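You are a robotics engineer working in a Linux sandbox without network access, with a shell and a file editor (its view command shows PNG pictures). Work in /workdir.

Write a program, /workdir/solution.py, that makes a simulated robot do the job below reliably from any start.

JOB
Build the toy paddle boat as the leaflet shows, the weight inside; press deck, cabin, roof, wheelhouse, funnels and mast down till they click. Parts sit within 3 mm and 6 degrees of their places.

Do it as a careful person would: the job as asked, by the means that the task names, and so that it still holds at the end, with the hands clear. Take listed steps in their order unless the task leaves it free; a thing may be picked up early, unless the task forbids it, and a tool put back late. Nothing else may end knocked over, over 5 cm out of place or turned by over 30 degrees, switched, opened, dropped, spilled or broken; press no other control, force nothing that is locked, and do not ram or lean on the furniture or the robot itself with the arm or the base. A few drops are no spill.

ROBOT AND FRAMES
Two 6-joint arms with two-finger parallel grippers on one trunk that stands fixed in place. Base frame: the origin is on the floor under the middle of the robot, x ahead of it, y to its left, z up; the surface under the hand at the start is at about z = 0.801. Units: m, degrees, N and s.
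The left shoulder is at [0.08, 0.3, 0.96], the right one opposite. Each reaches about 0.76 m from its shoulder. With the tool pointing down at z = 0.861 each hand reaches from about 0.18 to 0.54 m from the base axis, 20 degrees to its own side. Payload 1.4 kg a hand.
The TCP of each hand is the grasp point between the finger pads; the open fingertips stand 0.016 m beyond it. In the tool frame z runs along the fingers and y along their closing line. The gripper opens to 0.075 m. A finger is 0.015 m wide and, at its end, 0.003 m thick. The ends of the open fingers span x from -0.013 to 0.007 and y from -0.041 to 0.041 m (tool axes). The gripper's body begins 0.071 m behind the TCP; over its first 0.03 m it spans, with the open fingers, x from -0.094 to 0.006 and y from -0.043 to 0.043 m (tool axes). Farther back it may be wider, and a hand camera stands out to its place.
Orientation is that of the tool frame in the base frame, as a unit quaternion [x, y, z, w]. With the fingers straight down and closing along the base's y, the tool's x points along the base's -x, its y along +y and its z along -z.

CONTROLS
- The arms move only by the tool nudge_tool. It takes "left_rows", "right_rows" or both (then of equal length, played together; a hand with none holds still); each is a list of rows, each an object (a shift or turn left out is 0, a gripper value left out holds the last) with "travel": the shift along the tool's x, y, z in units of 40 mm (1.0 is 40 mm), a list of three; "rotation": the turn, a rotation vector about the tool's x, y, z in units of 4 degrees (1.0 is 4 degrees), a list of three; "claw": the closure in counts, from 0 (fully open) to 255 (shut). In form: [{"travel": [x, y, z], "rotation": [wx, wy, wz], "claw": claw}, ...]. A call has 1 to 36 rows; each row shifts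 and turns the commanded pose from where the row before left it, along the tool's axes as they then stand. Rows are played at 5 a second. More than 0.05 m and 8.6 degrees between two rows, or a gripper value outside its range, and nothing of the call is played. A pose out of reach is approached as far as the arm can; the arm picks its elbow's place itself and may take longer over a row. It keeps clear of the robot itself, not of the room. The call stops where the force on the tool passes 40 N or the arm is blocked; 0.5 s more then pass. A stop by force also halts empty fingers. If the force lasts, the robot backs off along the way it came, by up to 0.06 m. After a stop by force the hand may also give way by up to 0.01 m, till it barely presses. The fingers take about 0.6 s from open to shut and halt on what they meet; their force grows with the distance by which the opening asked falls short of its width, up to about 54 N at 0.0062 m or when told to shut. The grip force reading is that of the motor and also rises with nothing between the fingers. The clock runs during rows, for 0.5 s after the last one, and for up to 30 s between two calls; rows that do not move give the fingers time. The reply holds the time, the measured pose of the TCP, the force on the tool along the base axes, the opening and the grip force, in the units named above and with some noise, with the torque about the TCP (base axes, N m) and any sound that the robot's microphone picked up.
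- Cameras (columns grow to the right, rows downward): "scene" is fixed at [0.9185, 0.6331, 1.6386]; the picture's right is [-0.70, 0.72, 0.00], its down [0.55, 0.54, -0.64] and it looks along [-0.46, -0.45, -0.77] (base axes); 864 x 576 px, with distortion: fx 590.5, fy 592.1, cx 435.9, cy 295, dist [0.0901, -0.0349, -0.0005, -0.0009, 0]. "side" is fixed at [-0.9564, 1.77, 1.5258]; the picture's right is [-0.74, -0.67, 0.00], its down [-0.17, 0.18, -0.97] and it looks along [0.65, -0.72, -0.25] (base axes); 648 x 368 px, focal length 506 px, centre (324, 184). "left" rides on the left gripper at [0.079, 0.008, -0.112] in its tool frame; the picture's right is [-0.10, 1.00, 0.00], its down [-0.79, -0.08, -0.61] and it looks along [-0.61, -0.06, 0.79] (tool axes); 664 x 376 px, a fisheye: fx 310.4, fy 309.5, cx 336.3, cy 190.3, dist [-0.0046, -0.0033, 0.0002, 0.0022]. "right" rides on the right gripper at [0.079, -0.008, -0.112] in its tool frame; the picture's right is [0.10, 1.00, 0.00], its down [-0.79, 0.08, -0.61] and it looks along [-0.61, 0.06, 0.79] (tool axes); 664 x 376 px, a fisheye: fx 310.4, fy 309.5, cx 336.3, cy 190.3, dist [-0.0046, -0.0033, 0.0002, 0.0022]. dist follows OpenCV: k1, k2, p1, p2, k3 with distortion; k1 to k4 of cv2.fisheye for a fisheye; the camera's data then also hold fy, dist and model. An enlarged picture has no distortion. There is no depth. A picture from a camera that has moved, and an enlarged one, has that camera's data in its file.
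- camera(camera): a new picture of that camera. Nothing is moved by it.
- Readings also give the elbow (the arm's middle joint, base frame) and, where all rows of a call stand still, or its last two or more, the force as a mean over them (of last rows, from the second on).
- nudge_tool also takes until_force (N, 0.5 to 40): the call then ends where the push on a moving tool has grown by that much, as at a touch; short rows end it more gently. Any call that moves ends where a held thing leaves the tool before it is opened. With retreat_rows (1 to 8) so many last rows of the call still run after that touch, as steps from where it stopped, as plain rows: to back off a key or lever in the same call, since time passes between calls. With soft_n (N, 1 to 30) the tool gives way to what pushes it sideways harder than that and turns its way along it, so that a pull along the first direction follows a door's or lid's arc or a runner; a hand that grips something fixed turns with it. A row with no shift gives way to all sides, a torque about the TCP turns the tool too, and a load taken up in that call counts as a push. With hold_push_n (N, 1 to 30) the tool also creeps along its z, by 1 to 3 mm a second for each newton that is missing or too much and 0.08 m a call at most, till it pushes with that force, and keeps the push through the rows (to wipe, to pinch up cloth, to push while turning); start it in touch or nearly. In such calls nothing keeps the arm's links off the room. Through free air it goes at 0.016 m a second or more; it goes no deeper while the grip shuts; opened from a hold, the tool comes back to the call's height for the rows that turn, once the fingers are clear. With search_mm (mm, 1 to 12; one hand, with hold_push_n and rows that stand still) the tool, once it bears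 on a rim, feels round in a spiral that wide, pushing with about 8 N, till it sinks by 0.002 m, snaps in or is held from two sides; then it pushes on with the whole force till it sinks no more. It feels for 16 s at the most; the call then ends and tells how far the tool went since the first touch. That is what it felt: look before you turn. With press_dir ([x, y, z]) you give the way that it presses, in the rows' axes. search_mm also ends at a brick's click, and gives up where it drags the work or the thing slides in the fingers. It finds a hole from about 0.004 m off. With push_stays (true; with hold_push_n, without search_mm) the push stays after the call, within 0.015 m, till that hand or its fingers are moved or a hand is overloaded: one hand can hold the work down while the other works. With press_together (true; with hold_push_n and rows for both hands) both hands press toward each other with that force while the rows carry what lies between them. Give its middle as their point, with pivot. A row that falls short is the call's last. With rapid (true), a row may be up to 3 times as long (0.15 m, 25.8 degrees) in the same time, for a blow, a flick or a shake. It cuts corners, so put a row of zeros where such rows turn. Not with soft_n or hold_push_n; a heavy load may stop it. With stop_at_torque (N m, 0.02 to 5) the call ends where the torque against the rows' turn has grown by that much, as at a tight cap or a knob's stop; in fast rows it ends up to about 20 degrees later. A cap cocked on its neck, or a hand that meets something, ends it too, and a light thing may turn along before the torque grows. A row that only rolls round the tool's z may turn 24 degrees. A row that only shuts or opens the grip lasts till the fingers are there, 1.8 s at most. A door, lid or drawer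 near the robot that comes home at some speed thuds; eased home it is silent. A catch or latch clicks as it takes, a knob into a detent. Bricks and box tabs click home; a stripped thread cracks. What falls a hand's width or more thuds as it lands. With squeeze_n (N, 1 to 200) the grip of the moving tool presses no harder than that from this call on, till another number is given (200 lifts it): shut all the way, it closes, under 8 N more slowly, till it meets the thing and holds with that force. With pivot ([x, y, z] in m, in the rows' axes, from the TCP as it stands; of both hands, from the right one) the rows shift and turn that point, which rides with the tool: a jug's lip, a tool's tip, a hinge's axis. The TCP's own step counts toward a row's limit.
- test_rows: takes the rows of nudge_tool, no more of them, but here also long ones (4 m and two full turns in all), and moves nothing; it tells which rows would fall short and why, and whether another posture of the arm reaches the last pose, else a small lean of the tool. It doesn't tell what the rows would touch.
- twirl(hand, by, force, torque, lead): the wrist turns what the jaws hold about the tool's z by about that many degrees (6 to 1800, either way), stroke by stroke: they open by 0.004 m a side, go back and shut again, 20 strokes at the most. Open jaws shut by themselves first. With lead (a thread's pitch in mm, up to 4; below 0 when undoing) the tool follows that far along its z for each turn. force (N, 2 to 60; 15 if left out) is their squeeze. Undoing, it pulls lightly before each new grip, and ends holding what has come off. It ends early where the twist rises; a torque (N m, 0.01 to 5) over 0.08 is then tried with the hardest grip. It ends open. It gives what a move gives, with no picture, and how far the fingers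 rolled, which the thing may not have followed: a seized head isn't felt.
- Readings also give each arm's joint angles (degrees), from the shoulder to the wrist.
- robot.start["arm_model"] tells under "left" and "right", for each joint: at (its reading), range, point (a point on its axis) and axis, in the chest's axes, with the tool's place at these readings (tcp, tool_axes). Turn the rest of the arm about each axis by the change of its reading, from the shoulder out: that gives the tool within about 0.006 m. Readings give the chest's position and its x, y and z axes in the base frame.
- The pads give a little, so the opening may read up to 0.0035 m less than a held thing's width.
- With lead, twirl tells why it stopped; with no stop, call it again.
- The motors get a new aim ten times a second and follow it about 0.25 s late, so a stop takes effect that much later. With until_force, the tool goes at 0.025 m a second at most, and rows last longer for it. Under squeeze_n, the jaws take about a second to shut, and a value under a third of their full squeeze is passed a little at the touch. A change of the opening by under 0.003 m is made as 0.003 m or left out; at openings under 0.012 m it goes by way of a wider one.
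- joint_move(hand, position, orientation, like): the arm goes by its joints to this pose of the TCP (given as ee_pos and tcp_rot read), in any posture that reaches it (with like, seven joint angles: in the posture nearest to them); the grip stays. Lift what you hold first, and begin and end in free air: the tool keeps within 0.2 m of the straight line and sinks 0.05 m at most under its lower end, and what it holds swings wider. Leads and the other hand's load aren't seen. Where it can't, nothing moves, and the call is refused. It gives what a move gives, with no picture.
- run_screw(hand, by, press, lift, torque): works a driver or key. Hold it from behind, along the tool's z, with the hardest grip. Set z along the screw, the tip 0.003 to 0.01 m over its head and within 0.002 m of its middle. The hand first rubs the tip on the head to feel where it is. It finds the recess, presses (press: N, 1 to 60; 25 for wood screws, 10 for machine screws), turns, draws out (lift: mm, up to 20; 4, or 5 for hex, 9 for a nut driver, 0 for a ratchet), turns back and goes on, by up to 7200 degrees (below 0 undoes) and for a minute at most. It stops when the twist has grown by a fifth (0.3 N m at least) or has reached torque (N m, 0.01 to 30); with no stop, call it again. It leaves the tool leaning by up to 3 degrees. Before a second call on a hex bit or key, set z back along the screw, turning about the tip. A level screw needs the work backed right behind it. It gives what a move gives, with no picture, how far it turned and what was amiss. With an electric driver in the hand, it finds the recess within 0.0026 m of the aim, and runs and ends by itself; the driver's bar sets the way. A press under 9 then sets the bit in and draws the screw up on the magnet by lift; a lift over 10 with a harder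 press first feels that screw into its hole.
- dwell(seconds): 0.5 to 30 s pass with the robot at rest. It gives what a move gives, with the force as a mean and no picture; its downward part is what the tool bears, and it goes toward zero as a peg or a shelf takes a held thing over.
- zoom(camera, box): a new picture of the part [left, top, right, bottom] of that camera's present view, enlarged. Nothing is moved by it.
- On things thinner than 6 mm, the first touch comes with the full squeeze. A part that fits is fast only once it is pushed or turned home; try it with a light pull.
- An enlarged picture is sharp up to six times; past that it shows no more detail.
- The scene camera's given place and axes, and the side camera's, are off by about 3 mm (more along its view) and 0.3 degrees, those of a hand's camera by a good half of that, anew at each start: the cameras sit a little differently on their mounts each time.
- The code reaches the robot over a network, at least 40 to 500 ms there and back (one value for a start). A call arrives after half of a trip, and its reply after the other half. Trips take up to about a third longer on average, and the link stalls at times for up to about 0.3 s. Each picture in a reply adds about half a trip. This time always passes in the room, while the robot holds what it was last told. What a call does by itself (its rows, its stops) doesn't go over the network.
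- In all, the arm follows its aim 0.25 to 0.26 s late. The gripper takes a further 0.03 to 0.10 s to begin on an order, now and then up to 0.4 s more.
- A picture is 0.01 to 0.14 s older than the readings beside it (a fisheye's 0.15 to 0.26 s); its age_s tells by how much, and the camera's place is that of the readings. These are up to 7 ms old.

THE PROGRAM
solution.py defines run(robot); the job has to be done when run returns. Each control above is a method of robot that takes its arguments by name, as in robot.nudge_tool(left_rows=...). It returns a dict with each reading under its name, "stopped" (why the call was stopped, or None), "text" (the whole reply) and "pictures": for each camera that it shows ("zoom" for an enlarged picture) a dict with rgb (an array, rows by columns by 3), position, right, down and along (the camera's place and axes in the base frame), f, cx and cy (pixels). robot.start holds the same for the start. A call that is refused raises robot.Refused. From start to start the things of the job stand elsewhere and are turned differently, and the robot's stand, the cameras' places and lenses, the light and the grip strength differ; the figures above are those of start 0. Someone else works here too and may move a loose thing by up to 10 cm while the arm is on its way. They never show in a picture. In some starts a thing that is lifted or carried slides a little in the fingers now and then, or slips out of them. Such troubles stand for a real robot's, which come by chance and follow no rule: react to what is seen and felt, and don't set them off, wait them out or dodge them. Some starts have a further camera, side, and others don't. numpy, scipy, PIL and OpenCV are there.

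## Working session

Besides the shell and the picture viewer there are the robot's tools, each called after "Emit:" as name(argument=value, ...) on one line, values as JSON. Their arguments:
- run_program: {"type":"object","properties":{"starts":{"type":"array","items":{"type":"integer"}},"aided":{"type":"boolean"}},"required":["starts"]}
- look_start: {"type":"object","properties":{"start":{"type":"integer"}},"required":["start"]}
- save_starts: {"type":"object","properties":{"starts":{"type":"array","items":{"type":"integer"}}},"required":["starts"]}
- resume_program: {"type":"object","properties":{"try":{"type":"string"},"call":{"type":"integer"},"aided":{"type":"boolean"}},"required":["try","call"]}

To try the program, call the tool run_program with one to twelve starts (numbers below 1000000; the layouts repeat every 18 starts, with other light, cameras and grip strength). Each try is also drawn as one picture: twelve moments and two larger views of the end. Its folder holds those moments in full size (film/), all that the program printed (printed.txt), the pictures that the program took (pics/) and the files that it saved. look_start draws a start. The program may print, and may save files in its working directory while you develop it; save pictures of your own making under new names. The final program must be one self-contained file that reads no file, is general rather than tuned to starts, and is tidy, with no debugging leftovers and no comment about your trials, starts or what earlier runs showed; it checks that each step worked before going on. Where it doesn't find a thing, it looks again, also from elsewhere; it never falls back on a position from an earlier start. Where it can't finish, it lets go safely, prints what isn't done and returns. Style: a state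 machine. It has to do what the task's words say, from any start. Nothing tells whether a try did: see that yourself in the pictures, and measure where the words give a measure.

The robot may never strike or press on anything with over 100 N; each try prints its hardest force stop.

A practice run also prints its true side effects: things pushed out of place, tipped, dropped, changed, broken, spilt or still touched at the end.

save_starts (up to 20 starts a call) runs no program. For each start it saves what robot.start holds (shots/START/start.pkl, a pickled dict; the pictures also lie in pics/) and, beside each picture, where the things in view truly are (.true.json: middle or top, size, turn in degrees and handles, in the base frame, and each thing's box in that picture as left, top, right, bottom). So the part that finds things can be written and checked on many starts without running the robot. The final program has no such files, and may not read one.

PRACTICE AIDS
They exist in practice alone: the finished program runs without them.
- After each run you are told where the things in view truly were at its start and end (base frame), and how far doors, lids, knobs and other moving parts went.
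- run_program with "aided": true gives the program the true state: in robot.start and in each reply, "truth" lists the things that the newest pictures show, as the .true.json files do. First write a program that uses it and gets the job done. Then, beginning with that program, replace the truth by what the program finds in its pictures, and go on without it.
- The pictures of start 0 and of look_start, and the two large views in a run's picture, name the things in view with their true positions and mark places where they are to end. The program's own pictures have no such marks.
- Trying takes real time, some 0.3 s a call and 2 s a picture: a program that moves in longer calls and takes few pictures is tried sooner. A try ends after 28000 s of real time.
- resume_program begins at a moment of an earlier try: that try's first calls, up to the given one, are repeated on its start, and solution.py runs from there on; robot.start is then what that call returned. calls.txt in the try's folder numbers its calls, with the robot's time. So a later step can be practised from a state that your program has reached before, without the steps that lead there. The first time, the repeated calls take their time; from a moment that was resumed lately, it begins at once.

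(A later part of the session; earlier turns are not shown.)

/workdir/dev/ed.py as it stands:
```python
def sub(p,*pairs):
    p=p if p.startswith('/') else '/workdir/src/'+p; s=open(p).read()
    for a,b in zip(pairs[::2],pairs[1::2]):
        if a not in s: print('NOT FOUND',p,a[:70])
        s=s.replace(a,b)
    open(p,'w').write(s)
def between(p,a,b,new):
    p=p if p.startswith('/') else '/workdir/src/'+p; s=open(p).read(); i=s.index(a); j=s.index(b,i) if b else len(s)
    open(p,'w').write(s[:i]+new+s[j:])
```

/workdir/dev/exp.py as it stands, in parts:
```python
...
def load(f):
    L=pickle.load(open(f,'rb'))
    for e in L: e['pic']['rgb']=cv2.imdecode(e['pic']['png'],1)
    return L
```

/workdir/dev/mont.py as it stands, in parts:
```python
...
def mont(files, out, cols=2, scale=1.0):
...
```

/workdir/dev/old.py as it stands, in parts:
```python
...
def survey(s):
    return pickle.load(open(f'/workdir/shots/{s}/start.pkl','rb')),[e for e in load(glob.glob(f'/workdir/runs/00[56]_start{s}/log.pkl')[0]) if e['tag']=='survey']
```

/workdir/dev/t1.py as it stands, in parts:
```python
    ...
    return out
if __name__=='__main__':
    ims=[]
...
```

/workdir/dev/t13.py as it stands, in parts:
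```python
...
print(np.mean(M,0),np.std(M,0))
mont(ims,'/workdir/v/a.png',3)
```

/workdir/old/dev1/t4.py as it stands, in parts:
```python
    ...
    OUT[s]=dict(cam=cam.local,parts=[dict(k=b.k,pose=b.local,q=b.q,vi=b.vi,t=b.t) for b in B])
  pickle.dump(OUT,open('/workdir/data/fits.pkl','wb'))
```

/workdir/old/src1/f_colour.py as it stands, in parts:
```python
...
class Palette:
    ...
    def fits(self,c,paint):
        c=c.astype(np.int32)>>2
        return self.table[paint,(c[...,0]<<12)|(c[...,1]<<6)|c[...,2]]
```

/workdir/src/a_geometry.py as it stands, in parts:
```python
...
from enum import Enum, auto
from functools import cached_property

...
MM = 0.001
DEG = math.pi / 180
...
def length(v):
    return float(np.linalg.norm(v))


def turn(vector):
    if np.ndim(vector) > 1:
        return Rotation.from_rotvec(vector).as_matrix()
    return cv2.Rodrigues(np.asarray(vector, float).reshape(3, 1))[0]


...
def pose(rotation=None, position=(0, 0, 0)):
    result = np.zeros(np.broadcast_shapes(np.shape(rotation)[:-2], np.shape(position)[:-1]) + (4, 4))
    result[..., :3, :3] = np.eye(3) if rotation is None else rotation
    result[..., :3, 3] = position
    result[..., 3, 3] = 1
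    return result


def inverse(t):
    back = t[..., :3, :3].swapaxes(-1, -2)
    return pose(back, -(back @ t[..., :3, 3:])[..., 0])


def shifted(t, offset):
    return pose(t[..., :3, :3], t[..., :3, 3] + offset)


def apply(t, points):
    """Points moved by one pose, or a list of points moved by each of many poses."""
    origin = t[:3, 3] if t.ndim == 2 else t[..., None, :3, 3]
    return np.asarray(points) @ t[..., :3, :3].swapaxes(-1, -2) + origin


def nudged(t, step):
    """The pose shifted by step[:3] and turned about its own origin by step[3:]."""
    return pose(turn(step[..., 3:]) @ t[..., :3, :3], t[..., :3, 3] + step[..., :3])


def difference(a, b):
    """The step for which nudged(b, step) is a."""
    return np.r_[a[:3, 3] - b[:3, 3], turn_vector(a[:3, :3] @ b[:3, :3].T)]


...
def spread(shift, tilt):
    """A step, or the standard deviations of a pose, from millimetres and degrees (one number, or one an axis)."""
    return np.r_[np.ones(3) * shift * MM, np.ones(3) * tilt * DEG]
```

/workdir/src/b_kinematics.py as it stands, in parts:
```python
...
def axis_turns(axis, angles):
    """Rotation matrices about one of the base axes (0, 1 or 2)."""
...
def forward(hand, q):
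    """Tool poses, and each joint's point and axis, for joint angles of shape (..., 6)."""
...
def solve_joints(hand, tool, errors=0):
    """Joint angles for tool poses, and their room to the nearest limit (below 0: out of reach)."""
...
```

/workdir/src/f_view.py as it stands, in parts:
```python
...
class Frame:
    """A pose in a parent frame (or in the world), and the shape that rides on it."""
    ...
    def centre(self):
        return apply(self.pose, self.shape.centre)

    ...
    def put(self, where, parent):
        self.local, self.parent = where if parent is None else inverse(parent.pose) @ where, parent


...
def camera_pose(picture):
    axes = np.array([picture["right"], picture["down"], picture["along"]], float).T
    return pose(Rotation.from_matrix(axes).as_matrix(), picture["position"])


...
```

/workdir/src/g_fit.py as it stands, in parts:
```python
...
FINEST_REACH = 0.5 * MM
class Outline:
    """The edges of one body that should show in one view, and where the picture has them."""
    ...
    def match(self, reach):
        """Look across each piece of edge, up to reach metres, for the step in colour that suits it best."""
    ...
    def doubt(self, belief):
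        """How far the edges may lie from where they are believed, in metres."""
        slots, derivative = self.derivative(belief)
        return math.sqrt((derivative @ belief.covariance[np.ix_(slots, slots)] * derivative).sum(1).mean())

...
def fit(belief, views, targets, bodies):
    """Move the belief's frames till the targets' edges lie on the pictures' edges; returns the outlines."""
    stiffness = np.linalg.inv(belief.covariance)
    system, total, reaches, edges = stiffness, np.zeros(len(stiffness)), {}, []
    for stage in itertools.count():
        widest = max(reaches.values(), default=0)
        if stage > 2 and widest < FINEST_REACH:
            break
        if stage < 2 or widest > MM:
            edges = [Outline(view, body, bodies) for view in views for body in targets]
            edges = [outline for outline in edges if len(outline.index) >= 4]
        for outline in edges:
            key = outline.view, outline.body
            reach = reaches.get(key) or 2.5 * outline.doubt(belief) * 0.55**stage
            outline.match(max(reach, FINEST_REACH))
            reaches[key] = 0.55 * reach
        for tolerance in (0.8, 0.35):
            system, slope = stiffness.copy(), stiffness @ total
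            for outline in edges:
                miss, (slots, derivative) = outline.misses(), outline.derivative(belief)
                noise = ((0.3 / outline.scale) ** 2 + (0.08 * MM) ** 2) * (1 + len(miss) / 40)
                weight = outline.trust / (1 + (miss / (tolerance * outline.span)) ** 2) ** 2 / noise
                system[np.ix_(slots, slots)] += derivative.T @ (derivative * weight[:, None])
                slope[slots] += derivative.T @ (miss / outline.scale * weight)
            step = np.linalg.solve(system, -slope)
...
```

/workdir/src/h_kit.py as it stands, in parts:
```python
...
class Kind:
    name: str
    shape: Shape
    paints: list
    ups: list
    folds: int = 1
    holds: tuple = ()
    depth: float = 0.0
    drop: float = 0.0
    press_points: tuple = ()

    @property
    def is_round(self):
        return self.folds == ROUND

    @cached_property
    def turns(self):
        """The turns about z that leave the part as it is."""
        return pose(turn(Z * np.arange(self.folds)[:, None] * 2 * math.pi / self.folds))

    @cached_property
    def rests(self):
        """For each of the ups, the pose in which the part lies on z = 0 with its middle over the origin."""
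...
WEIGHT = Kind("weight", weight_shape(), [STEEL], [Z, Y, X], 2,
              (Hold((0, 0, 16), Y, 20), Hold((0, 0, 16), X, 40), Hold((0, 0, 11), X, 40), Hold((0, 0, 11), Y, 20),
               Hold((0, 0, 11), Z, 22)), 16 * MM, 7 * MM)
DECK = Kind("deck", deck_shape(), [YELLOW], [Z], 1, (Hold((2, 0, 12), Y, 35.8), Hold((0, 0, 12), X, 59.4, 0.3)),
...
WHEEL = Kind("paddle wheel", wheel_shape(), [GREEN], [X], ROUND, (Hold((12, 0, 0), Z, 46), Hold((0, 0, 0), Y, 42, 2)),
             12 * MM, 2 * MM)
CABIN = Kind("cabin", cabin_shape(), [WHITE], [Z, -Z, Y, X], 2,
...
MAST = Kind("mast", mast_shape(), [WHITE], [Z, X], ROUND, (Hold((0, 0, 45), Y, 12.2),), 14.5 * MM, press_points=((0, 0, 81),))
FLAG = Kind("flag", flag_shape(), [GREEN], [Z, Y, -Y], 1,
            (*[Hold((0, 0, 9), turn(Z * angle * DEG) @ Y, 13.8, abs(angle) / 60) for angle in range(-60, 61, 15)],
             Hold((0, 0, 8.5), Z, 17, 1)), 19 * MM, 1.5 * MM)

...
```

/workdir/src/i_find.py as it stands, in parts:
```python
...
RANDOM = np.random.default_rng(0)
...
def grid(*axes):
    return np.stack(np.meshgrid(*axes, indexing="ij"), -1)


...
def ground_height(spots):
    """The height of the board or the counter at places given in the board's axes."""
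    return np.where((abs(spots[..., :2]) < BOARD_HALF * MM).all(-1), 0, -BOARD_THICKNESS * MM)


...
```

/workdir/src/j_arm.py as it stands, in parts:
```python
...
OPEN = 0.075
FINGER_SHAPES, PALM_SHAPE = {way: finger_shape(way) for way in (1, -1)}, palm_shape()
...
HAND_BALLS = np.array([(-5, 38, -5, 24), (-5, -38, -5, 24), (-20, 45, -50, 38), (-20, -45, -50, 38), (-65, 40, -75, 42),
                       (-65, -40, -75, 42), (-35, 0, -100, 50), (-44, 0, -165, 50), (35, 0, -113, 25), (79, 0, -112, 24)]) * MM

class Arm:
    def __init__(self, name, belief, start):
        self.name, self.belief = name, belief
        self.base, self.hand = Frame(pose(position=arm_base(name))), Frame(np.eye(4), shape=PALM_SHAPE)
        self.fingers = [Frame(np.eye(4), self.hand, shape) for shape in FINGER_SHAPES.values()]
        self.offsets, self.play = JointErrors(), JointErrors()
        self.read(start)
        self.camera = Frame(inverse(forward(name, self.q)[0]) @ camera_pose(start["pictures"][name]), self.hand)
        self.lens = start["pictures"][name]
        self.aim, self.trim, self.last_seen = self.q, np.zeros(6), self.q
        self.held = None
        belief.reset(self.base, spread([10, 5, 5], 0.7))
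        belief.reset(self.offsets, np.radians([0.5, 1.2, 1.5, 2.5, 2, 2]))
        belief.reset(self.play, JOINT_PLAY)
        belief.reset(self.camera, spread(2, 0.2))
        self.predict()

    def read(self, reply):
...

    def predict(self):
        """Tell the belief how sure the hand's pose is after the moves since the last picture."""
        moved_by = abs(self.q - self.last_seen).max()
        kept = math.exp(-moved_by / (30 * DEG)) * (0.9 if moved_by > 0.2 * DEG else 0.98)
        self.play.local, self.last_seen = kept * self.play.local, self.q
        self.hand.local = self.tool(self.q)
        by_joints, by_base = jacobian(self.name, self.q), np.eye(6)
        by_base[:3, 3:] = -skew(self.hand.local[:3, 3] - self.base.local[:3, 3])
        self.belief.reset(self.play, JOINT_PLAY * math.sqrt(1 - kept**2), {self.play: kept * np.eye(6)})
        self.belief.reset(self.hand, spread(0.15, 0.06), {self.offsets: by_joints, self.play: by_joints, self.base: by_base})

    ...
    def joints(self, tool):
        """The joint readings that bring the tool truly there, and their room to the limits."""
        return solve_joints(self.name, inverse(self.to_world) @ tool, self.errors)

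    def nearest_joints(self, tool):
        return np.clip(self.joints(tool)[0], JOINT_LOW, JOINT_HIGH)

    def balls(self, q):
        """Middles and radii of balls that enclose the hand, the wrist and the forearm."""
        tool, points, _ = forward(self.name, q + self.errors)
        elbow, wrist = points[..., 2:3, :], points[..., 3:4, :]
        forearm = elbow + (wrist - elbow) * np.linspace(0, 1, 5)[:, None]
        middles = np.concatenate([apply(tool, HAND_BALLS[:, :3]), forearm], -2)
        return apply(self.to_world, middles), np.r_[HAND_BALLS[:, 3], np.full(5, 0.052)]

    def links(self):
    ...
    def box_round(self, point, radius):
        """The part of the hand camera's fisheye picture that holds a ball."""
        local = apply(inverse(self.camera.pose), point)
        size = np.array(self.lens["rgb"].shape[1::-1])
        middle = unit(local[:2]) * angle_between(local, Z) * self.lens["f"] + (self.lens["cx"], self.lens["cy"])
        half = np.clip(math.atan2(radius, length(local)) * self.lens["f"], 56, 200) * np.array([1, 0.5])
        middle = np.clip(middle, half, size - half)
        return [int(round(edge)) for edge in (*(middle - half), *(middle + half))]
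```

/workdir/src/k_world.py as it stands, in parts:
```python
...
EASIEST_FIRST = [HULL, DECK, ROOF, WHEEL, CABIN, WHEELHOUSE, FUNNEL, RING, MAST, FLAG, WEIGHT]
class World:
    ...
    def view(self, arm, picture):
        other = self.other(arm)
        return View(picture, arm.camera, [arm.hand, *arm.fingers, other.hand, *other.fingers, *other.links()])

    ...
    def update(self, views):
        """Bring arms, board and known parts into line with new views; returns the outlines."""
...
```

```bash
cd /workdir
cd dev && python - <<'EOF'
from ed import *
between('g_fit.py','    system, total, reaches','        for tolerance in (0.8','''    system, total, reaches, edges, widest = stiffness, np.zeros(len(stiffness)), {}, [], math.inf
    for stage in range(12):
        if stage > 2 and widest < 1.5 * FINEST_REACH:
            break
        if stage < 2 or widest > 2 * MM:
            edges = [Outline(view, body, bodies) for view in views for body in targets]
            edges = [outline for outline in edges if len(outline.index) >= 4]
        widest = 0
        for outline in edges:
            key = outline.view, outline.body
            reaches[key] = reaches.get(key) or 2.5 * outline.doubt(belief)
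            reach = max(reaches[key] * 0.55**stage, FINEST_REACH)
            outline.match(reach)
            widest = max(widest, reach)
''')
sub('j_arm.py','''        self.read(start)
        self.camera = Frame(inverse(forward(name, self.q)[0]) @ camera_pose(start["pictures"][name]), self.hand)
        self.lens = start["pictures"][name]
''','''        self.read(start)
        self.lens = start["pictures"][name]
        self.mount = inverse(forward(name, self.q)[0]) @ camera_pose(self.lens)
        self.camera = Frame(self.mount, self.hand)
''','''    def predict(self):''','''    def read_picture(self, picture):
        self.q = solve_joints(self.name, camera_pose(picture) @ inverse(self.mount))[0]

    def predict(self):''','''        elbow, wrist = points[..., 2:3, :], points[..., 3:4, :]
        forearm = elbow + (wrist - elbow) * np.linspace(0, 1, 5)[:, None]
        middles = np.concatenate([apply(tool, HAND_BALLS[:, :3]), forearm], -2)
        return apply(self.to_world, middles), np.r_[HAND_BALLS[:, 3], np.full(5, 0.052)]
''','''        shoulder, elbow, wrist = points[..., 1:2, :], points[..., 2:3, :], points[..., 3:4, :]
        along = np.arange(4)[:, None] / 4
        middles = [apply(tool, HAND_BALLS[:, :3]), wrist + (elbow - wrist) * along, elbow + (shoulder - elbow) * along]
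        return apply(self.to_world, np.concatenate(middles, -2))
''','"""Middles and radii of balls that enclose the hand, the wrist and the forearm."""','"""The middles of balls that enclose the hand, the forearm (four) and the upper arm (four)."""',
'''

class Arm:''','''BALL_RADII = np.r_[HAND_BALLS[:, 3], np.full(8, 0.052)]


class Arm:''','56, 200)','56, 260)')
sub('h_kit.py','''    press_points: tuple = ()
''','''    press_points: tuple = ()
    flips: bool = False
''','''        """The turns about z that leave the part as it is."""
        return pose(turn(Z * np.arange(self.folds)[:, None] * 2 * math.pi / self.folds))
''','''        """The turns that leave the part as it is."""
        turns = pose(turn(Z * np.arange(self.folds)[:, None] * 2 * math.pi / self.folds))
        flip = pose(turn(X * math.pi), 2 * self.shape.centre[2] * Z)
        return np.concatenate([turns, turns @ flip]) if self.flips else turns
''','16 * MM, 7 * MM)','16 * MM, 7 * MM, flips=True)','12 * MM, 2 * MM)','12 * MM, 2 * MM, flips=True)','19 * MM, 1.5 * MM)','19 * MM, 1.5 * MM, flips=True)','[Z, Y, -Y]','[Z, Y]')
sub('k_world.py','''        other = self.other(arm)
        return View''','''        arm.read_picture(picture)
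        other = self.other(arm)
        return View''')
EOF
cat > ../src/l_plan.py <<'EOF'
from k_world import *  # build: drop


# ----------------------------------------------------------------------------
# Planning: free room, routes, viewpoints and grips
# ----------------------------------------------------------------------------

TRUNK_FRONT = 0.135


def hand_corners(width):
    """The hand's outermost points in tool axes."""
    fingers = [shape.corners + way * Y * width / 2 + Z * MM for way, shape in FINGER_SHAPES.items()]
    return np.vstack([*fingers, PALM_SHAPE.corners])


class Room:
    """What is in an arm's way at the moment, but for the part that it is after."""

    def __init__(self, world, arm, but=None):
        self.arm, self.backdrop, self.to_board = arm, world.backdrop.shape, inverse(world.board.pose)
        bodies = [world.fittings] + [part for part in world.known if part not in (but, arm.held)]
        self.skins = [(body.centre, body.shape.radius, apply(body.pose, body.shape.skin)) for body in bodies]
        self.other_balls = world.other(arm).balls(world.other(arm).q)

    def points_near(self, middle, radius):
        near = [skin for centre, size, skin in self.skins if length(centre - middle) < radius + size + FAR]
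        return np.vstack([np.zeros((0, 3)), *near])

    def height(self, points):
        """How far the lowest of the points is above the board or the counter."""
        points = apply(self.to_board, points)
        return (points[..., 2] - ground_height(points * 0.97)).min(-1)

    def hand_gap(self, tool, width):
        """How far the hand is from the parts and from what stands behind the board."""
        points = apply(inverse(tool), self.points_near(apply(tool, (0, 0, -0.08)), 0.12))
        gaps = [shape.gap(points - way * Y * width / 2) for way, shape in FINGER_SHAPES.items()]
        behind = self.backdrop.gap(apply(self.to_board @ tool, np.vstack([hand_corners(width), PALM_SHAPE.edge_points])))
        return min(*gaps, PALM_SHAPE.gap(points) - 2 * MM, behind)

    def arm_gap(self, q, with_other=True):
        """For each posture, how far the arm is from the trunk, from itself, from the counter and from the other arm."""
        balls, count = self.arm.balls(q), len(HAND_BALLS)

        def apart(these, radii, those, their_radii):
            distances = np.linalg.norm(these[..., :, None, :] - those[..., None, :, :], axis=-1)
            return (distances - radii[:, None] - their_radii).min((-1, -2))

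        hand, radii = balls[..., :count, :], BALL_RADII[:count]
        gaps = [(hand[..., 0] - radii).min(-1) - TRUNK_FRONT, apart(hand, radii, balls[..., -4:, :], BALL_RADII[-4:]),
                self.height(balls[..., count:-4, :]) - 0.05]
        if with_other:
            gaps.append(apart(balls, BALL_RADII, self.other_balls, BALL_RADII))
        return np.min(gaps, 0)

    def gap(self, q):
        """How far the arm, and what it holds, is from everything in one posture."""
        arm, tool = self.arm, self.arm.tool(q)
        gaps = [self.arm_gap(q), self.hand_gap(tool, arm.width), self.height(apply(tool, hand_corners(arm.width)))]
        if arm.held:
            shape, where = arm.held.shape, tool @ arm.held.local
            corners, near = apply(where, shape.corners), self.points_near(apply(where, shape.centre), shape.radius)
            gaps += [shape.gap(apply(inverse(where), near)), self.height(corners), self.backdrop.gap(apply(self.to_board, corners))]
        return min(gaps)


def straight(start, goal, pitch=0.015):
    """Poses along the straight way, without the start."""
    step = difference(goal, start)
    count = 1 + int(max(length(step[:3]), 0.15 * length(step[3:])) / pitch)
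    return nudged(start, step * np.arange(1, count + 1)[:, None] / count)


def route(room, goal):
    """The lowest free way to the goal's joints, and by how much it comes too close to something, if it does."""
    arm = room.arm
    first, last = arm.tool(arm.q), arm.tool(goal)
    along = np.linspace(0, 1, 2 + int(max(abs(goal - arm.q).max() / (7 * DEG), length(last[:3, 3] - first[:3, 3]) / 0.02)))[:, None]
    swing = arm.tool(arm.q + along * (goal - arm.q))
    line = pose(swing[:, :3, :3], first[:3, 3] + along * (last[:3, 3] - first[:3, 3]))
    ends, best = [(first[:3, 3], room.gap(arm.q)), (last[:3, 3], room.gap(goal))], (None, math.inf)
    for rise, across in itertools.product((0, 0.03, 0.06, 0.09, 0.13, 0.18, 0.25), (line, swing)):
        across = across.copy()
        across[:, 2, 3] = np.maximum(across[:, 2, 3], min(first[2, 3], last[2, 3]) + rise)
        way = arm.nearest_joints(np.concatenate([straight(first, across[0]), across[1:], straight(across[-1], last)]))
        tools, shortfall = arm.tool(way), 0
        for k in RANDOM.permutation(len(way)):
            wanted = min(15 * MM, *[gap - 2 * MM + 0.15 * length(tools[k, :3, 3] - end) for end, gap in ends])
            shortfall = max(shortfall, wanted - room.gap(way[k]))
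            if shortfall > best[1]:
                break
        best = min(best, (way, shortfall), key=lambda choice: choice[1])
        if not shortfall:
            break
    return best


def viewpoints(room, point, distances, elevations):
    """Postures in which the hand's camera looks at the point past its fingers, and the camera's place in each."""
    arm, sight = room.arm, turn(-Y * 16 * DEG) @ Z
    azimuth, elevation, roll, distance = grid(np.arange(-135, 136, 15), elevations, (-25, 0, 25), distances).reshape(-1, 4).T
    rotations = (axis_turns(2, azimuth * DEG) @ axis_turns(1, (elevation - 74) * DEG) @ FINGERS_DOWN
                 @ turn(sight * roll[:, None] * DEG))
    eyes = point - distance[:, None] * (rotations @ sight)
    q, reach = arm.joints(pose(rotations, eyes - rotations @ arm.camera.local[:3, 3]))
    free = (reach > 3 * DEG) & (room.arm_gap(q) > 0.03)
    return q[free], eyes[free]


def first_free(room, postures, costs):
    """The cheapest of the postures in which the hand is well clear of everything, or None."""
    return next((postures[k] for k in np.argsort(costs)[:60] if room.gap(postures[k]) > 0.02), None)


@dataclass
class Grip:
    """The tool's pose in a part's frame, and the opening with which the hand comes and goes."""
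    tool: np.ndarray
    width: float
    opening: float
    cost: float


@cache
def grips_of(kind):
    """Every way of holding a part of this kind in which the hand touches it with the pads alone."""
    grips = []
    for hold, angle, way, depth in itertools.product(kind.holds, range(0, 360, 15), (1, -1), (2, 7, 11)):
        closing = way * hold.closing
        along = turn(hold.closing * angle * DEG) @ (X if hold.closing[2] else Z)
        tool = pose(np.c_[np.cross(closing, along), closing, along], np.array(hold.point) * MM)
        tool = tool @ pose(position=np.array([(15 - depth) / 4, 0, -depth]) * MM)
        width, opening = hold.width * MM, min((hold.width + 16) * MM, OPEN)
        twins = kind.turns @ tool
        if any(abs(twins - grip.tool).max((1, 2)).min() < 1e-5 for grip in grips):
            continue
        skin = apply(inverse(tool), kind.shape.skin)
        gaps = [shape.gap(skin - side * Y * half) for side, shape in FINGER_SHAPES.items() for half in (width / 2 + 2 * MM, opening / 2)]
        if min(gaps) > MM and PALM_SHAPE.gap(skin) > 6 * MM:
            grips.append(Grip(tool, width, opening, hold.cost + (depth / 15) ** 2))
    return grips


@dataclass
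class Transfer:
    """One carry: the tool's pose as it takes the part and as it leaves it, and where the part then is."""
    arm: Arm
    grip: Grip
    taking: np.ndarray
    leaving: np.ndarray
    place: np.ndarray
    to_seat: bool


def free_places(world, part):
    """Poses in which the part can be put down on the board to be taken anew."""
    spots = apply(world.board.pose, grid(np.arange(-0.075, 0.06, 0.02), np.arange(-0.36, 0.37, 0.02), [0]).reshape(-1, 3))
    taken = Room(world, world.arms[0], part).points_near(world.board.pose[:3, 3], 1)[::5]
    edge = (BOARD_HALF * MM - abs(apply(inverse(world.board.pose), spots)[:, :2])).min(1)
    free = np.minimum([np.linalg.norm((taken - spot)[:, :2], axis=1).min() for spot in spots], edge + 0.01) - part.shape.radius
    merit, places = np.where(free > 0.005, np.minimum(free, 0.04) - 0.2 * spots[:, 0], -1), []
    for _ in range(12):
        if merit.max() == -1:
            break
        spot = spots[merit.argmax()]
        merit[np.linalg.norm(spots - spot, axis=1) < 0.07] = -1
        for rest in part.kind.rests:
            if rest[2, 2] > -0.9:
                yaws = [0] if part.kind.is_round and rest[2, 2] > 0.9 else range(0, 360, 30)
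                places += [pose(turn(Z * yaw * DEG), spot) @ rest for yaw in yaws]
    return places


class GripPlanner:
    """Finds the cheapest chain of carries from where a part lies to its seat. Clearances are checked only as needed."""

    REGRIP = 4.0

    def __init__(self, world, part, shunned):
        self.world, self.part, self.shunned = world, part, shunned
        self.rooms, self.grips = [Room(world, arm, part) for arm in world.arms], grips_of(part.kind)
        self.tools = part.kind.turns @ np.array([grip.tool for grip in self.grips])[:, None]
        self.corners = apply(self.tools, np.array([hand_corners(grip.opening) for grip in self.grips])[:, None])
        self.places = [part.pose, shifted(part.support.pose @ part.seat, Z * part.kind.drop)]
        self.costs, self.checked = [self.reach_costs(place) for place in self.places], set()

    def reach_costs(self, place):
        """By arm, grip and turn of the part: how awkward it is to hold the part so in this place."""
        tools = place @ self.tools
        heights = (self.corners @ place[2, :3]).min(-1) + place[2, 3] - self.world.board.pose[2, 3]
        above = heights > min(0, ground_height(apply(self.rooms[0].to_board, place[:3, 3]) * 1.1)) + 0.5 * MM
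        costs = np.full((2, *above.shape), np.inf)
        for cost, arm in zip(costs, self.world.arms):
            reach = arm.joints(tools[above])[1] / DEG
            lean = np.arccos(np.clip(-tools[above][:, 2, 2], -1, 1))
            cost[above] = np.where(reach > 1, 2.5 * np.maximum(1 - reach / 15, 0) ** 2 + 0.8 * lean**2, np.inf)
        return costs

    def crowding(self, place, side, grip, turned):
        """The cost of holding the part so for how close the hand comes to other things."""
        room, tool, grip = self.rooms[side], self.places[place] @ self.tools[grip, turned], self.grips[grip]
        above = shifted(tool, Z * (self.part.kind.depth + 4 * MM))
        q, reach = room.arm.joints(np.array([tool, above]))
        if reach.min() < 0 or room.arm_gap(q, False).min() < 0.01 or room.height(apply(tool, hand_corners(grip.opening))) < 0.5 * MM:
            return np.inf
        gap = min(room.hand_gap(tool, grip.opening), room.hand_gap(tool, grip.width),
                  room.hand_gap(shifted(tool, -0.04 * tool[:3, 2]), grip.opening))
        failures = sum(length(difference(tool, other) / spread(12, 12)) < 1 for other in self.shunned)
        return np.inf if gap < 0 else 2.5 * max(1 - gap / (7 * MM), 0) ** 2 + 1.5 * failures

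    def cheapest_chain(self):
        """Its cost and its holds, as (place, side, grip, turn), two a carry."""
        costs = np.array(self.costs)
        links = costs.min(3).reshape(len(costs), -1)
        fixed = np.tile([grip.cost + self.REGRIP for grip in self.grips], 2)
        total, came_from = np.r_[0, np.full(len(costs) - 1, np.inf)], {}
        for _ in range(4):
            taken = total[:, None] + links
            left = taken.min(0) + fixed + links
            for place in np.flatnonzero(left.min(1) < total):
                total[place], hold = left[place].min(), left[place].argmin()
                came_from[place] = taken[:, hold].argmin(), *divmod(hold, len(self.grips))
        chain, place = [], 1
        while place in came_from:
            before, side, grip = came_from[place]
            chain = [(end, side, grip, costs[end, side, grip].argmin()) for end in (before, place)] + chain
            place = before
        return total[1], chain

    def search(self):
        while True:
            cost, chain = self.cheapest_chain()
            fresh = [hold for hold in chain if hold not in self.checked]
            if not fresh:
                return cost, chain
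            for place, *choice in fresh:
                self.costs[place][tuple(choice)] += self.crowding(place, *choice)
            self.checked.update(fresh)

    def first_transfer(self):
        cost, chain = self.search()
        if cost > 2 * self.REGRIP + 1:
            self.places += free_places(self.world, self.part)
            self.costs += [self.reach_costs(place) for place in self.places[2:]]
            cost, chain = self.search()
        self.result = cost, chain  # build: drop
        if not chain:
            return None
        (_, side, grip, taken), (place, _, _, left) = chain[:2]
        return Transfer(self.world.arms[side], self.grips[grip], self.places[0] @ self.tools[grip, taken],
                        self.places[place] @ self.tools[grip, left], self.places[place], place == 1)
EOF
sed -i 's/from functools import cached_property/from functools import cache, cached_property/' ../src/a_geometry.py
cat > t15.py <<'EOF'
# plan the whole job on the fitted layouts
from old import *
from l_plan import *
F=pickle.load(open('/workdir/data/fits.pkl','rb'))
def layout(s):
    w=World(pickle.load(open(f'/workdir/shots/{s}/start.pkl','rb'))); P=list(F[s]['parts'])
    w.board.local=[p for p in P if p['k']=='board'][0]['pose']
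    for part in w.parts:
        k=[i for i,p in enumerate(P) if p['k']==part.kind.name.split()[-1]]
        if not k: continue
        T=P.pop(k[0])['pose']
        if part.kind is WHEEL: T=T@pose(turn(X*90*DEG),(0,0,.022))
        if part.kind is WEIGHT and s==17 or part.kind is FLAG and s==10: T=shifted(T,Z*.001)@part.kind.rests[1]
        part.put(T,w.board)
    return w
if __name__=='__main__':
  print({k.name:len(grips_of(k)) for k in EASIEST_FIRST})
  for s in map(int,sys.argv[1:]):
    w=layout(s); line=''; t0=time.time()
    for part in w.parts[1:]:
        if part.parent:
            g=GripPlanner(w,part,[]); t=g.first_transfer(); c,ch=g.result
            line+=' %s %.1f:'%(part.kind.name.split()[-1][:6],c-4*len(ch)/2)+'+'.join('LR'[a[1]]+'w%.0f/%.0f>%.0f'%(g.grips[a[2]].width/MM,*[math.degrees(math.acos(min(1,-(g.places[x[0]]@g.tools[x[2],x[3]])[2,2]))) for x in (a,b)]) for a,b in zip(ch[::2],ch[1::2]))
        part.local,part.parent=part.seat,part.support
    print(s,line,'%.0fs'%(time.time()-t0),flush=True)
EOF
(timeout 400 python t15.py 0 2 4 6 8 10 12 17 & timeout 400 python t15.py 1 3 5 7 9 11 16; wait) 2>&1
```

```text
{'hull': 0, 'deck': 29, 'roof': 160, 'paddle wheel': 51, 'cabin': 268, 'wheelhouse': 108, 'funnel': 78, 'life ring': 72, 'mast': 54, 'flag': 664, 'weight': 252}
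0  weight 2.6:Lw40/30>30 deck 1.3:Lw59/30>30 ring 3.7:Lw30/15>15 wheel 2.8:Lw42/15>47 cabin 3.5:Lw5/45>45 roof inf: wheelh 1.0:Lw33/45>45 funnel 2.8:Rw19/17>16+Rw19/14>75 funnel 2.1:Rw19/42>45+Lw19/30>30 mast 1.2:Rw12/45>45 flag 2.6:Lw14/45>45 1s
{'hull': 0, 'deck': 29, 'roof': 160, 'paddle wheel': 51, 'cabin': 268, 'wheelhouse': 108, 'funnel': 78, 'life ring': 72, 'mast': 54, 'flag': 664, 'weight': 252}
1  weight 1.9:Rw40/15>15 deck inf: ring 1.5:Rw30/0>0 wheel 2.3:Lw46/0>15 cabin 0.2:Rw48/15>15 roof 1.2:Rw18/15>15 wheelh 0.1:Rw33/15>15 funnel 2.1:Rw19/2>3+Rw19/44>45 funnel inf: mast 0.0:Rw12/0>0 flag inf: 4s
2  weight 2.7:Lw20/30>30 deck inf: ring 1.1:Rw30/0>0 wheel 2.2:Rw46/0>0 cabin 0.1:Rw48/0>0 roof 0.7:Rw56/0>0 wheelh 0.0:Rw33/0>0 funnel 1.5:Rw19/43>45 funnel 4.3:Rw19/2>3+Lw19/29>60 mast 0.0:Rw12/0>0 flag inf: 4s
3  weight 1.3:Rw20/0>0 deck 0.6:Lw36/15>15 ring 1.1:Lw30/0>0 wheel 2.2:Lw46/0>0 cabin 0.1:Rw48/0>0 roof 0.8:Rw56/0>0 wheelh 0.1:Rw33/15>15 funnel 1.4:Rw19/28>60 funnel 2.4:Rw19/13>75 mast 0.0:Rw12/0>0 flag 1.6:Rw14/30>30 2s
4  weight 1.9:Lw20/15>15 deck 0.6:Lw36/15>15 ring 1.2:Rw30/0>0 wheel 2.2:Lw46/0>0 cabin 0.1:Rw48/0>0 roof 0.7:Rw56/0>0 wheelh 0.1:Rw33/15>15 funnel 1.5:Rw19/44>45 funnel 2.6:Rw19/58>30 mast 0.0:Rw12/0>0 flag 1.1:Rw14/15>15 1s
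5  weight 1.3:Rw40/0>0 deck 1.0:Lw36/30>30 ring 1.1:Rw30/0>0 wheel 2.2:Lw46/0>0 cabin 0.2:Rw48/15>15 roof 0.7:Rw56/0>0 wheelh 0.0:Rw33/0>0 funnel 2.0:Rw19/28>60 funnel 5.6:Rw44/30>3+Lw19/29>60 mast 0.0:Rw12/0>0 flag 2.1:Lw14/45>45 2s
6  weight 1.9:Lw40/15>15 deck 0.8:Lw36/15>15 ring 1.1:Lw30/0>0 wheel 2.2:Lw46/0>0 cabin 0.3:Rw48/0>0 roof 0.8:Rw56/15>15 wheelh 0.5:Lw33/30>30 funnel inf: funnel inf: mast 0.0:Rw12/0>0 flag 1.7:Lw14/30>30 3s
7  weight 2.6:Rw40/30>30 deck 1.7:Lw36/45>45 ring 1.9:Rw30/15>15 wheel 2.4:Lw46/0>30 cabin 2.5:Rw5/30>30 roof 2.5:Rw56/15>15+Lw56/45>45 wheelh 0.5:Rw33/30>30 funnel 1.4:Rw19/28>60 funnel 2.4:Rw19/17>16+Lw19/29>60 mast 1.0:Rw12/30>30 flag 3.1:Lw14/0>0+Rw14/45>45 2s
9  weight 1.3:Rw20/0>0 deck inf: ring 1.7:Lw30/0>0+Rw30/0>0 wheel 2.8:Lw42/15>47 cabin 0.1:Rw48/0>0 roof 1.2:Rw18/15>15 wheelh 0.0:Rw33/0>0 funnel 2.2:Rw19/18>16+Rw19/44>45 funnel 1.5:Rw19/43>45 mast 0.0:Rw12/0>0 flag 2.0:Rw14/30>30 1s
8  weight 2.7:Rw40/30>30 deck inf: ring inf: wheel 2.4:Rw46/15>15 cabin 0.6:Rw48/30>30 roof 1.6:Rw18/30>30 wheelh 0.5:Rw33/30>30 funnel 1.5:Rw19/43>45 funnel 3.5:Rw19/28>60 mast 1.4:Rw12/45>45 flag 2.7:Lw14/0>0+Rw14/45>45 2s
11  weight 3.6:Lw20/45>45 deck 1.7:Lw36/45>45 ring 1.1:Rw30/0>0 wheel 2.4:Lw46/0>30 cabin 0.1:Rw48/0>0 roof 1.2:Rw18/15>15 wheelh 0.1:Rw33/15>15 funnel 0.4:Rw19/15>15 funnel 1.7:Rw19/28>60 mast 0.0:Rw12/0>0 flag 1.1:Rw14/15>15 1s
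10  weight 2.0:Lw40/15>15 deck 0.6:Lw36/15>15 ring 1.4:Rw30/0>0 wheel 2.2:Lw46/0>0 cabin 0.2:Rw48/15>15 roof 0.7:Rw56/0>0 wheelh 0.1:Rw33/15>15 funnel 4.2:Rw19/28>60 funnel 1.8:Rw19/13>75 mast 0.2:Rw12/0>0 flag inf: 2s
16  weight 1.3:Lw20/0>0 deck 0.5:Lw36/0>0 ring 1.1:Lw30/0>0 wheel 2.2:Lw46/0>0 cabin 0.2:Rw48/15>15 roof 0.8:Rw56/15>15 wheelh 0.0:Lw33/0>0 funnel 4.9:Rw19/15>90 funnel 2.1:Lw19/13>75 mast 0.5:Rw12/30>30 flag 1.1:Lw14/15>15 3s
12  weight 1.3:Rw20/0>0 deck 0.6:Lw36/15>15 ring 1.4:Lw30/0>0 wheel 2.2:Lw46/0>0 cabin 0.2:Rw48/15>15 roof 0.7:Rw56/0>0 wheelh 0.1:Rw33/0>0 funnel 0.4:Rw19/15>15 funnel 1.7:Rw19/28>60 mast 0.0:Rw12/0>0 flag 1.5:Lw14/30>30 1s
17  weight 2.8:Lw40/45>45+Rw20/0>0 deck 1.5:Lw59/30>30 ring 1.6:Rw30/15>15 wheel 2.8:Rw46/45>15 cabin 0.1:Rw48/0>0 roof 0.7:Rw56/0>0 wheelh 0.0:Rw33/0>0 funnel 1.4:Rw19/28>60 funnel inf: mast 0.1:Rw12/0>0 flag 1.4:Rw14/30>30 2s
```

```bash
cd /workdir && wc -l src/*.py && cd dev && cat > t16.py <<'EOF'
from t15 import *
def top(w,mark=None,k=.75):
    im=np.full((int(400*k),int(1060*k),3),200,np.uint8); tb=inverse(w.board.pose)
    C=[(0,0,255),(0,128,255),(0,220,220),(0,180,0),(255,80,0),(255,255,255),(120,0,90),(60,60,60),(150,140,60),(0,0,0),(120,170,200),(170,170,170)]
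    px=lambda P:(np.c_[530-P[:,1]/MM,250-P[:,0]/MM]*k).astype(np.int32)
    for b in [w.backdrop,w.board,w.fittings]+w.known:
        for p in b.shape.pieces:
            h=cv2.convexHull(px(apply(tb@b.pose,p))); cv2.fillConvexPoly(im,h,C[b.shape.paints[0]]); cv2.polylines(im,[h],1,(0,0,0))
    return im
if __name__=='__main__':
  ims=[]
  for s in map(int,sys.argv[1:]):
    w=layout(s); im=top(w); cv2.putText(im,'%d %s'%(s,w.board.pose[:2,3]),(5,20),0,.6,(0,0,0)); ims.append(im)
    for part in w.parts[1:]:
        if part.parent:
            g=GripPlanner(w,part,[]); t=g.first_transfer()
            if t is None:
                out=''
                for p in (0,1):
                    c=g.reach_costs(g.places[p])
                    for side in (0,1):
                        I=np.argwhere(np.isfinite(c[side])); ok=[g.grips[i[0]].width for i in I[::1+len(I)//300] if g.crowding(p,side,*i)<np.inf]
                        out+=' %s%s %d>%d %s'%(['start','goal'][p],'LR'[side],len(I),len(ok),sorted(set(round(x/MM) for x in ok)))
                print(s,part.kind.name,part.centre,len(g.places),out)
        part.local,part.parent=part.seat,part.support
  mont(ims,'/workdir/v/a.png',2)
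EOF
timeout 300 python t16.py 0 1 2 6 8 9 10 17
```

```text
  101 src/a_geometry.py
   76 src/b_kinematics.py
  190 src/c_mesh.py
  170 src/d_shapes.py
   68 src/e_colour.py
  142 src/f_view.py
  139 src/g_fit.py
  104 src/h_kit.py
  155 src/i_find.py
  103 src/j_arm.py
   81 src/k_world.py
  252 src/l_plan.py
 1581 total
0 roof [ 0.61 -0.28  0.82] 110  startL 0>0 [] startR 0>0 [] goalL 14>4 [56] goalR 3>3 [56]
1 deck [0.52 0.38 0.82] 2  startL 12>12 [36, 59] startR 0>0 [] goalL 4>4 [36, 59] goalR 9>7 [36, 59]
1 funnel [ 0.56 -0.38  0.82] 158  startL 0>0 [] startR 15>0 [] goalL 228>108 [19] goalR 296>120 [19]
1 flag [0.62 0.19 0.81] 290  startL 25>0 [] startR 0>0 [] goalL 145>37 [14] goalR 285>237 [14]
2 deck [0.39 0.15 0.82] 2  startL 13>12 [36, 59] startR 3>3 [36, 59] goalL 7>2 [36] goalR 18>16 [36, 59]
2 flag [0.46 0.17 0.81] 290  startL 111>0 [] startR 6>0 [] goalL 155>129 [14] goalR 312>116 [14]
6 funnel [ 0.51 -0.08  0.82] 158  startL 4>0 [] startR 11>0 [] goalL 248>137 [19] goalR 276>147 [19]
6 funnel [ 0.54 -0.43  0.81] 158  startL 0>0 [] startR 8>0 [] goalL 284>126 [19] goalR 311>61 [19]
8 deck [0.6  0.28 0.82] 2  startL 2>1 [59] startR 0>0 [] goalL 2>2 [59] goalR 7>6 [36, 59]
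8 life ring [0.49 0.27 0.81] 14  startL 65>64 [30] startR 0>0 [] goalL 34>4 [30] goalR 213>49 [30]
9 deck [0.57 0.1  0.83] 2  startL 1>1 [59] startR 0>0 [] goalL 0>0 [] goalR 13>12 [36, 59]
10 flag [0.35 0.34 0.81] 290  startL 0>0 [] startR 0>0 [] goalL 198>71 [14] goalR 221>209 [14]
17 funnel [ 0.57 -0.53  0.82] 158  startL 0>0 [] startR 9>0 [] goalL 196>95 [19] goalR 333>61 [19]
```

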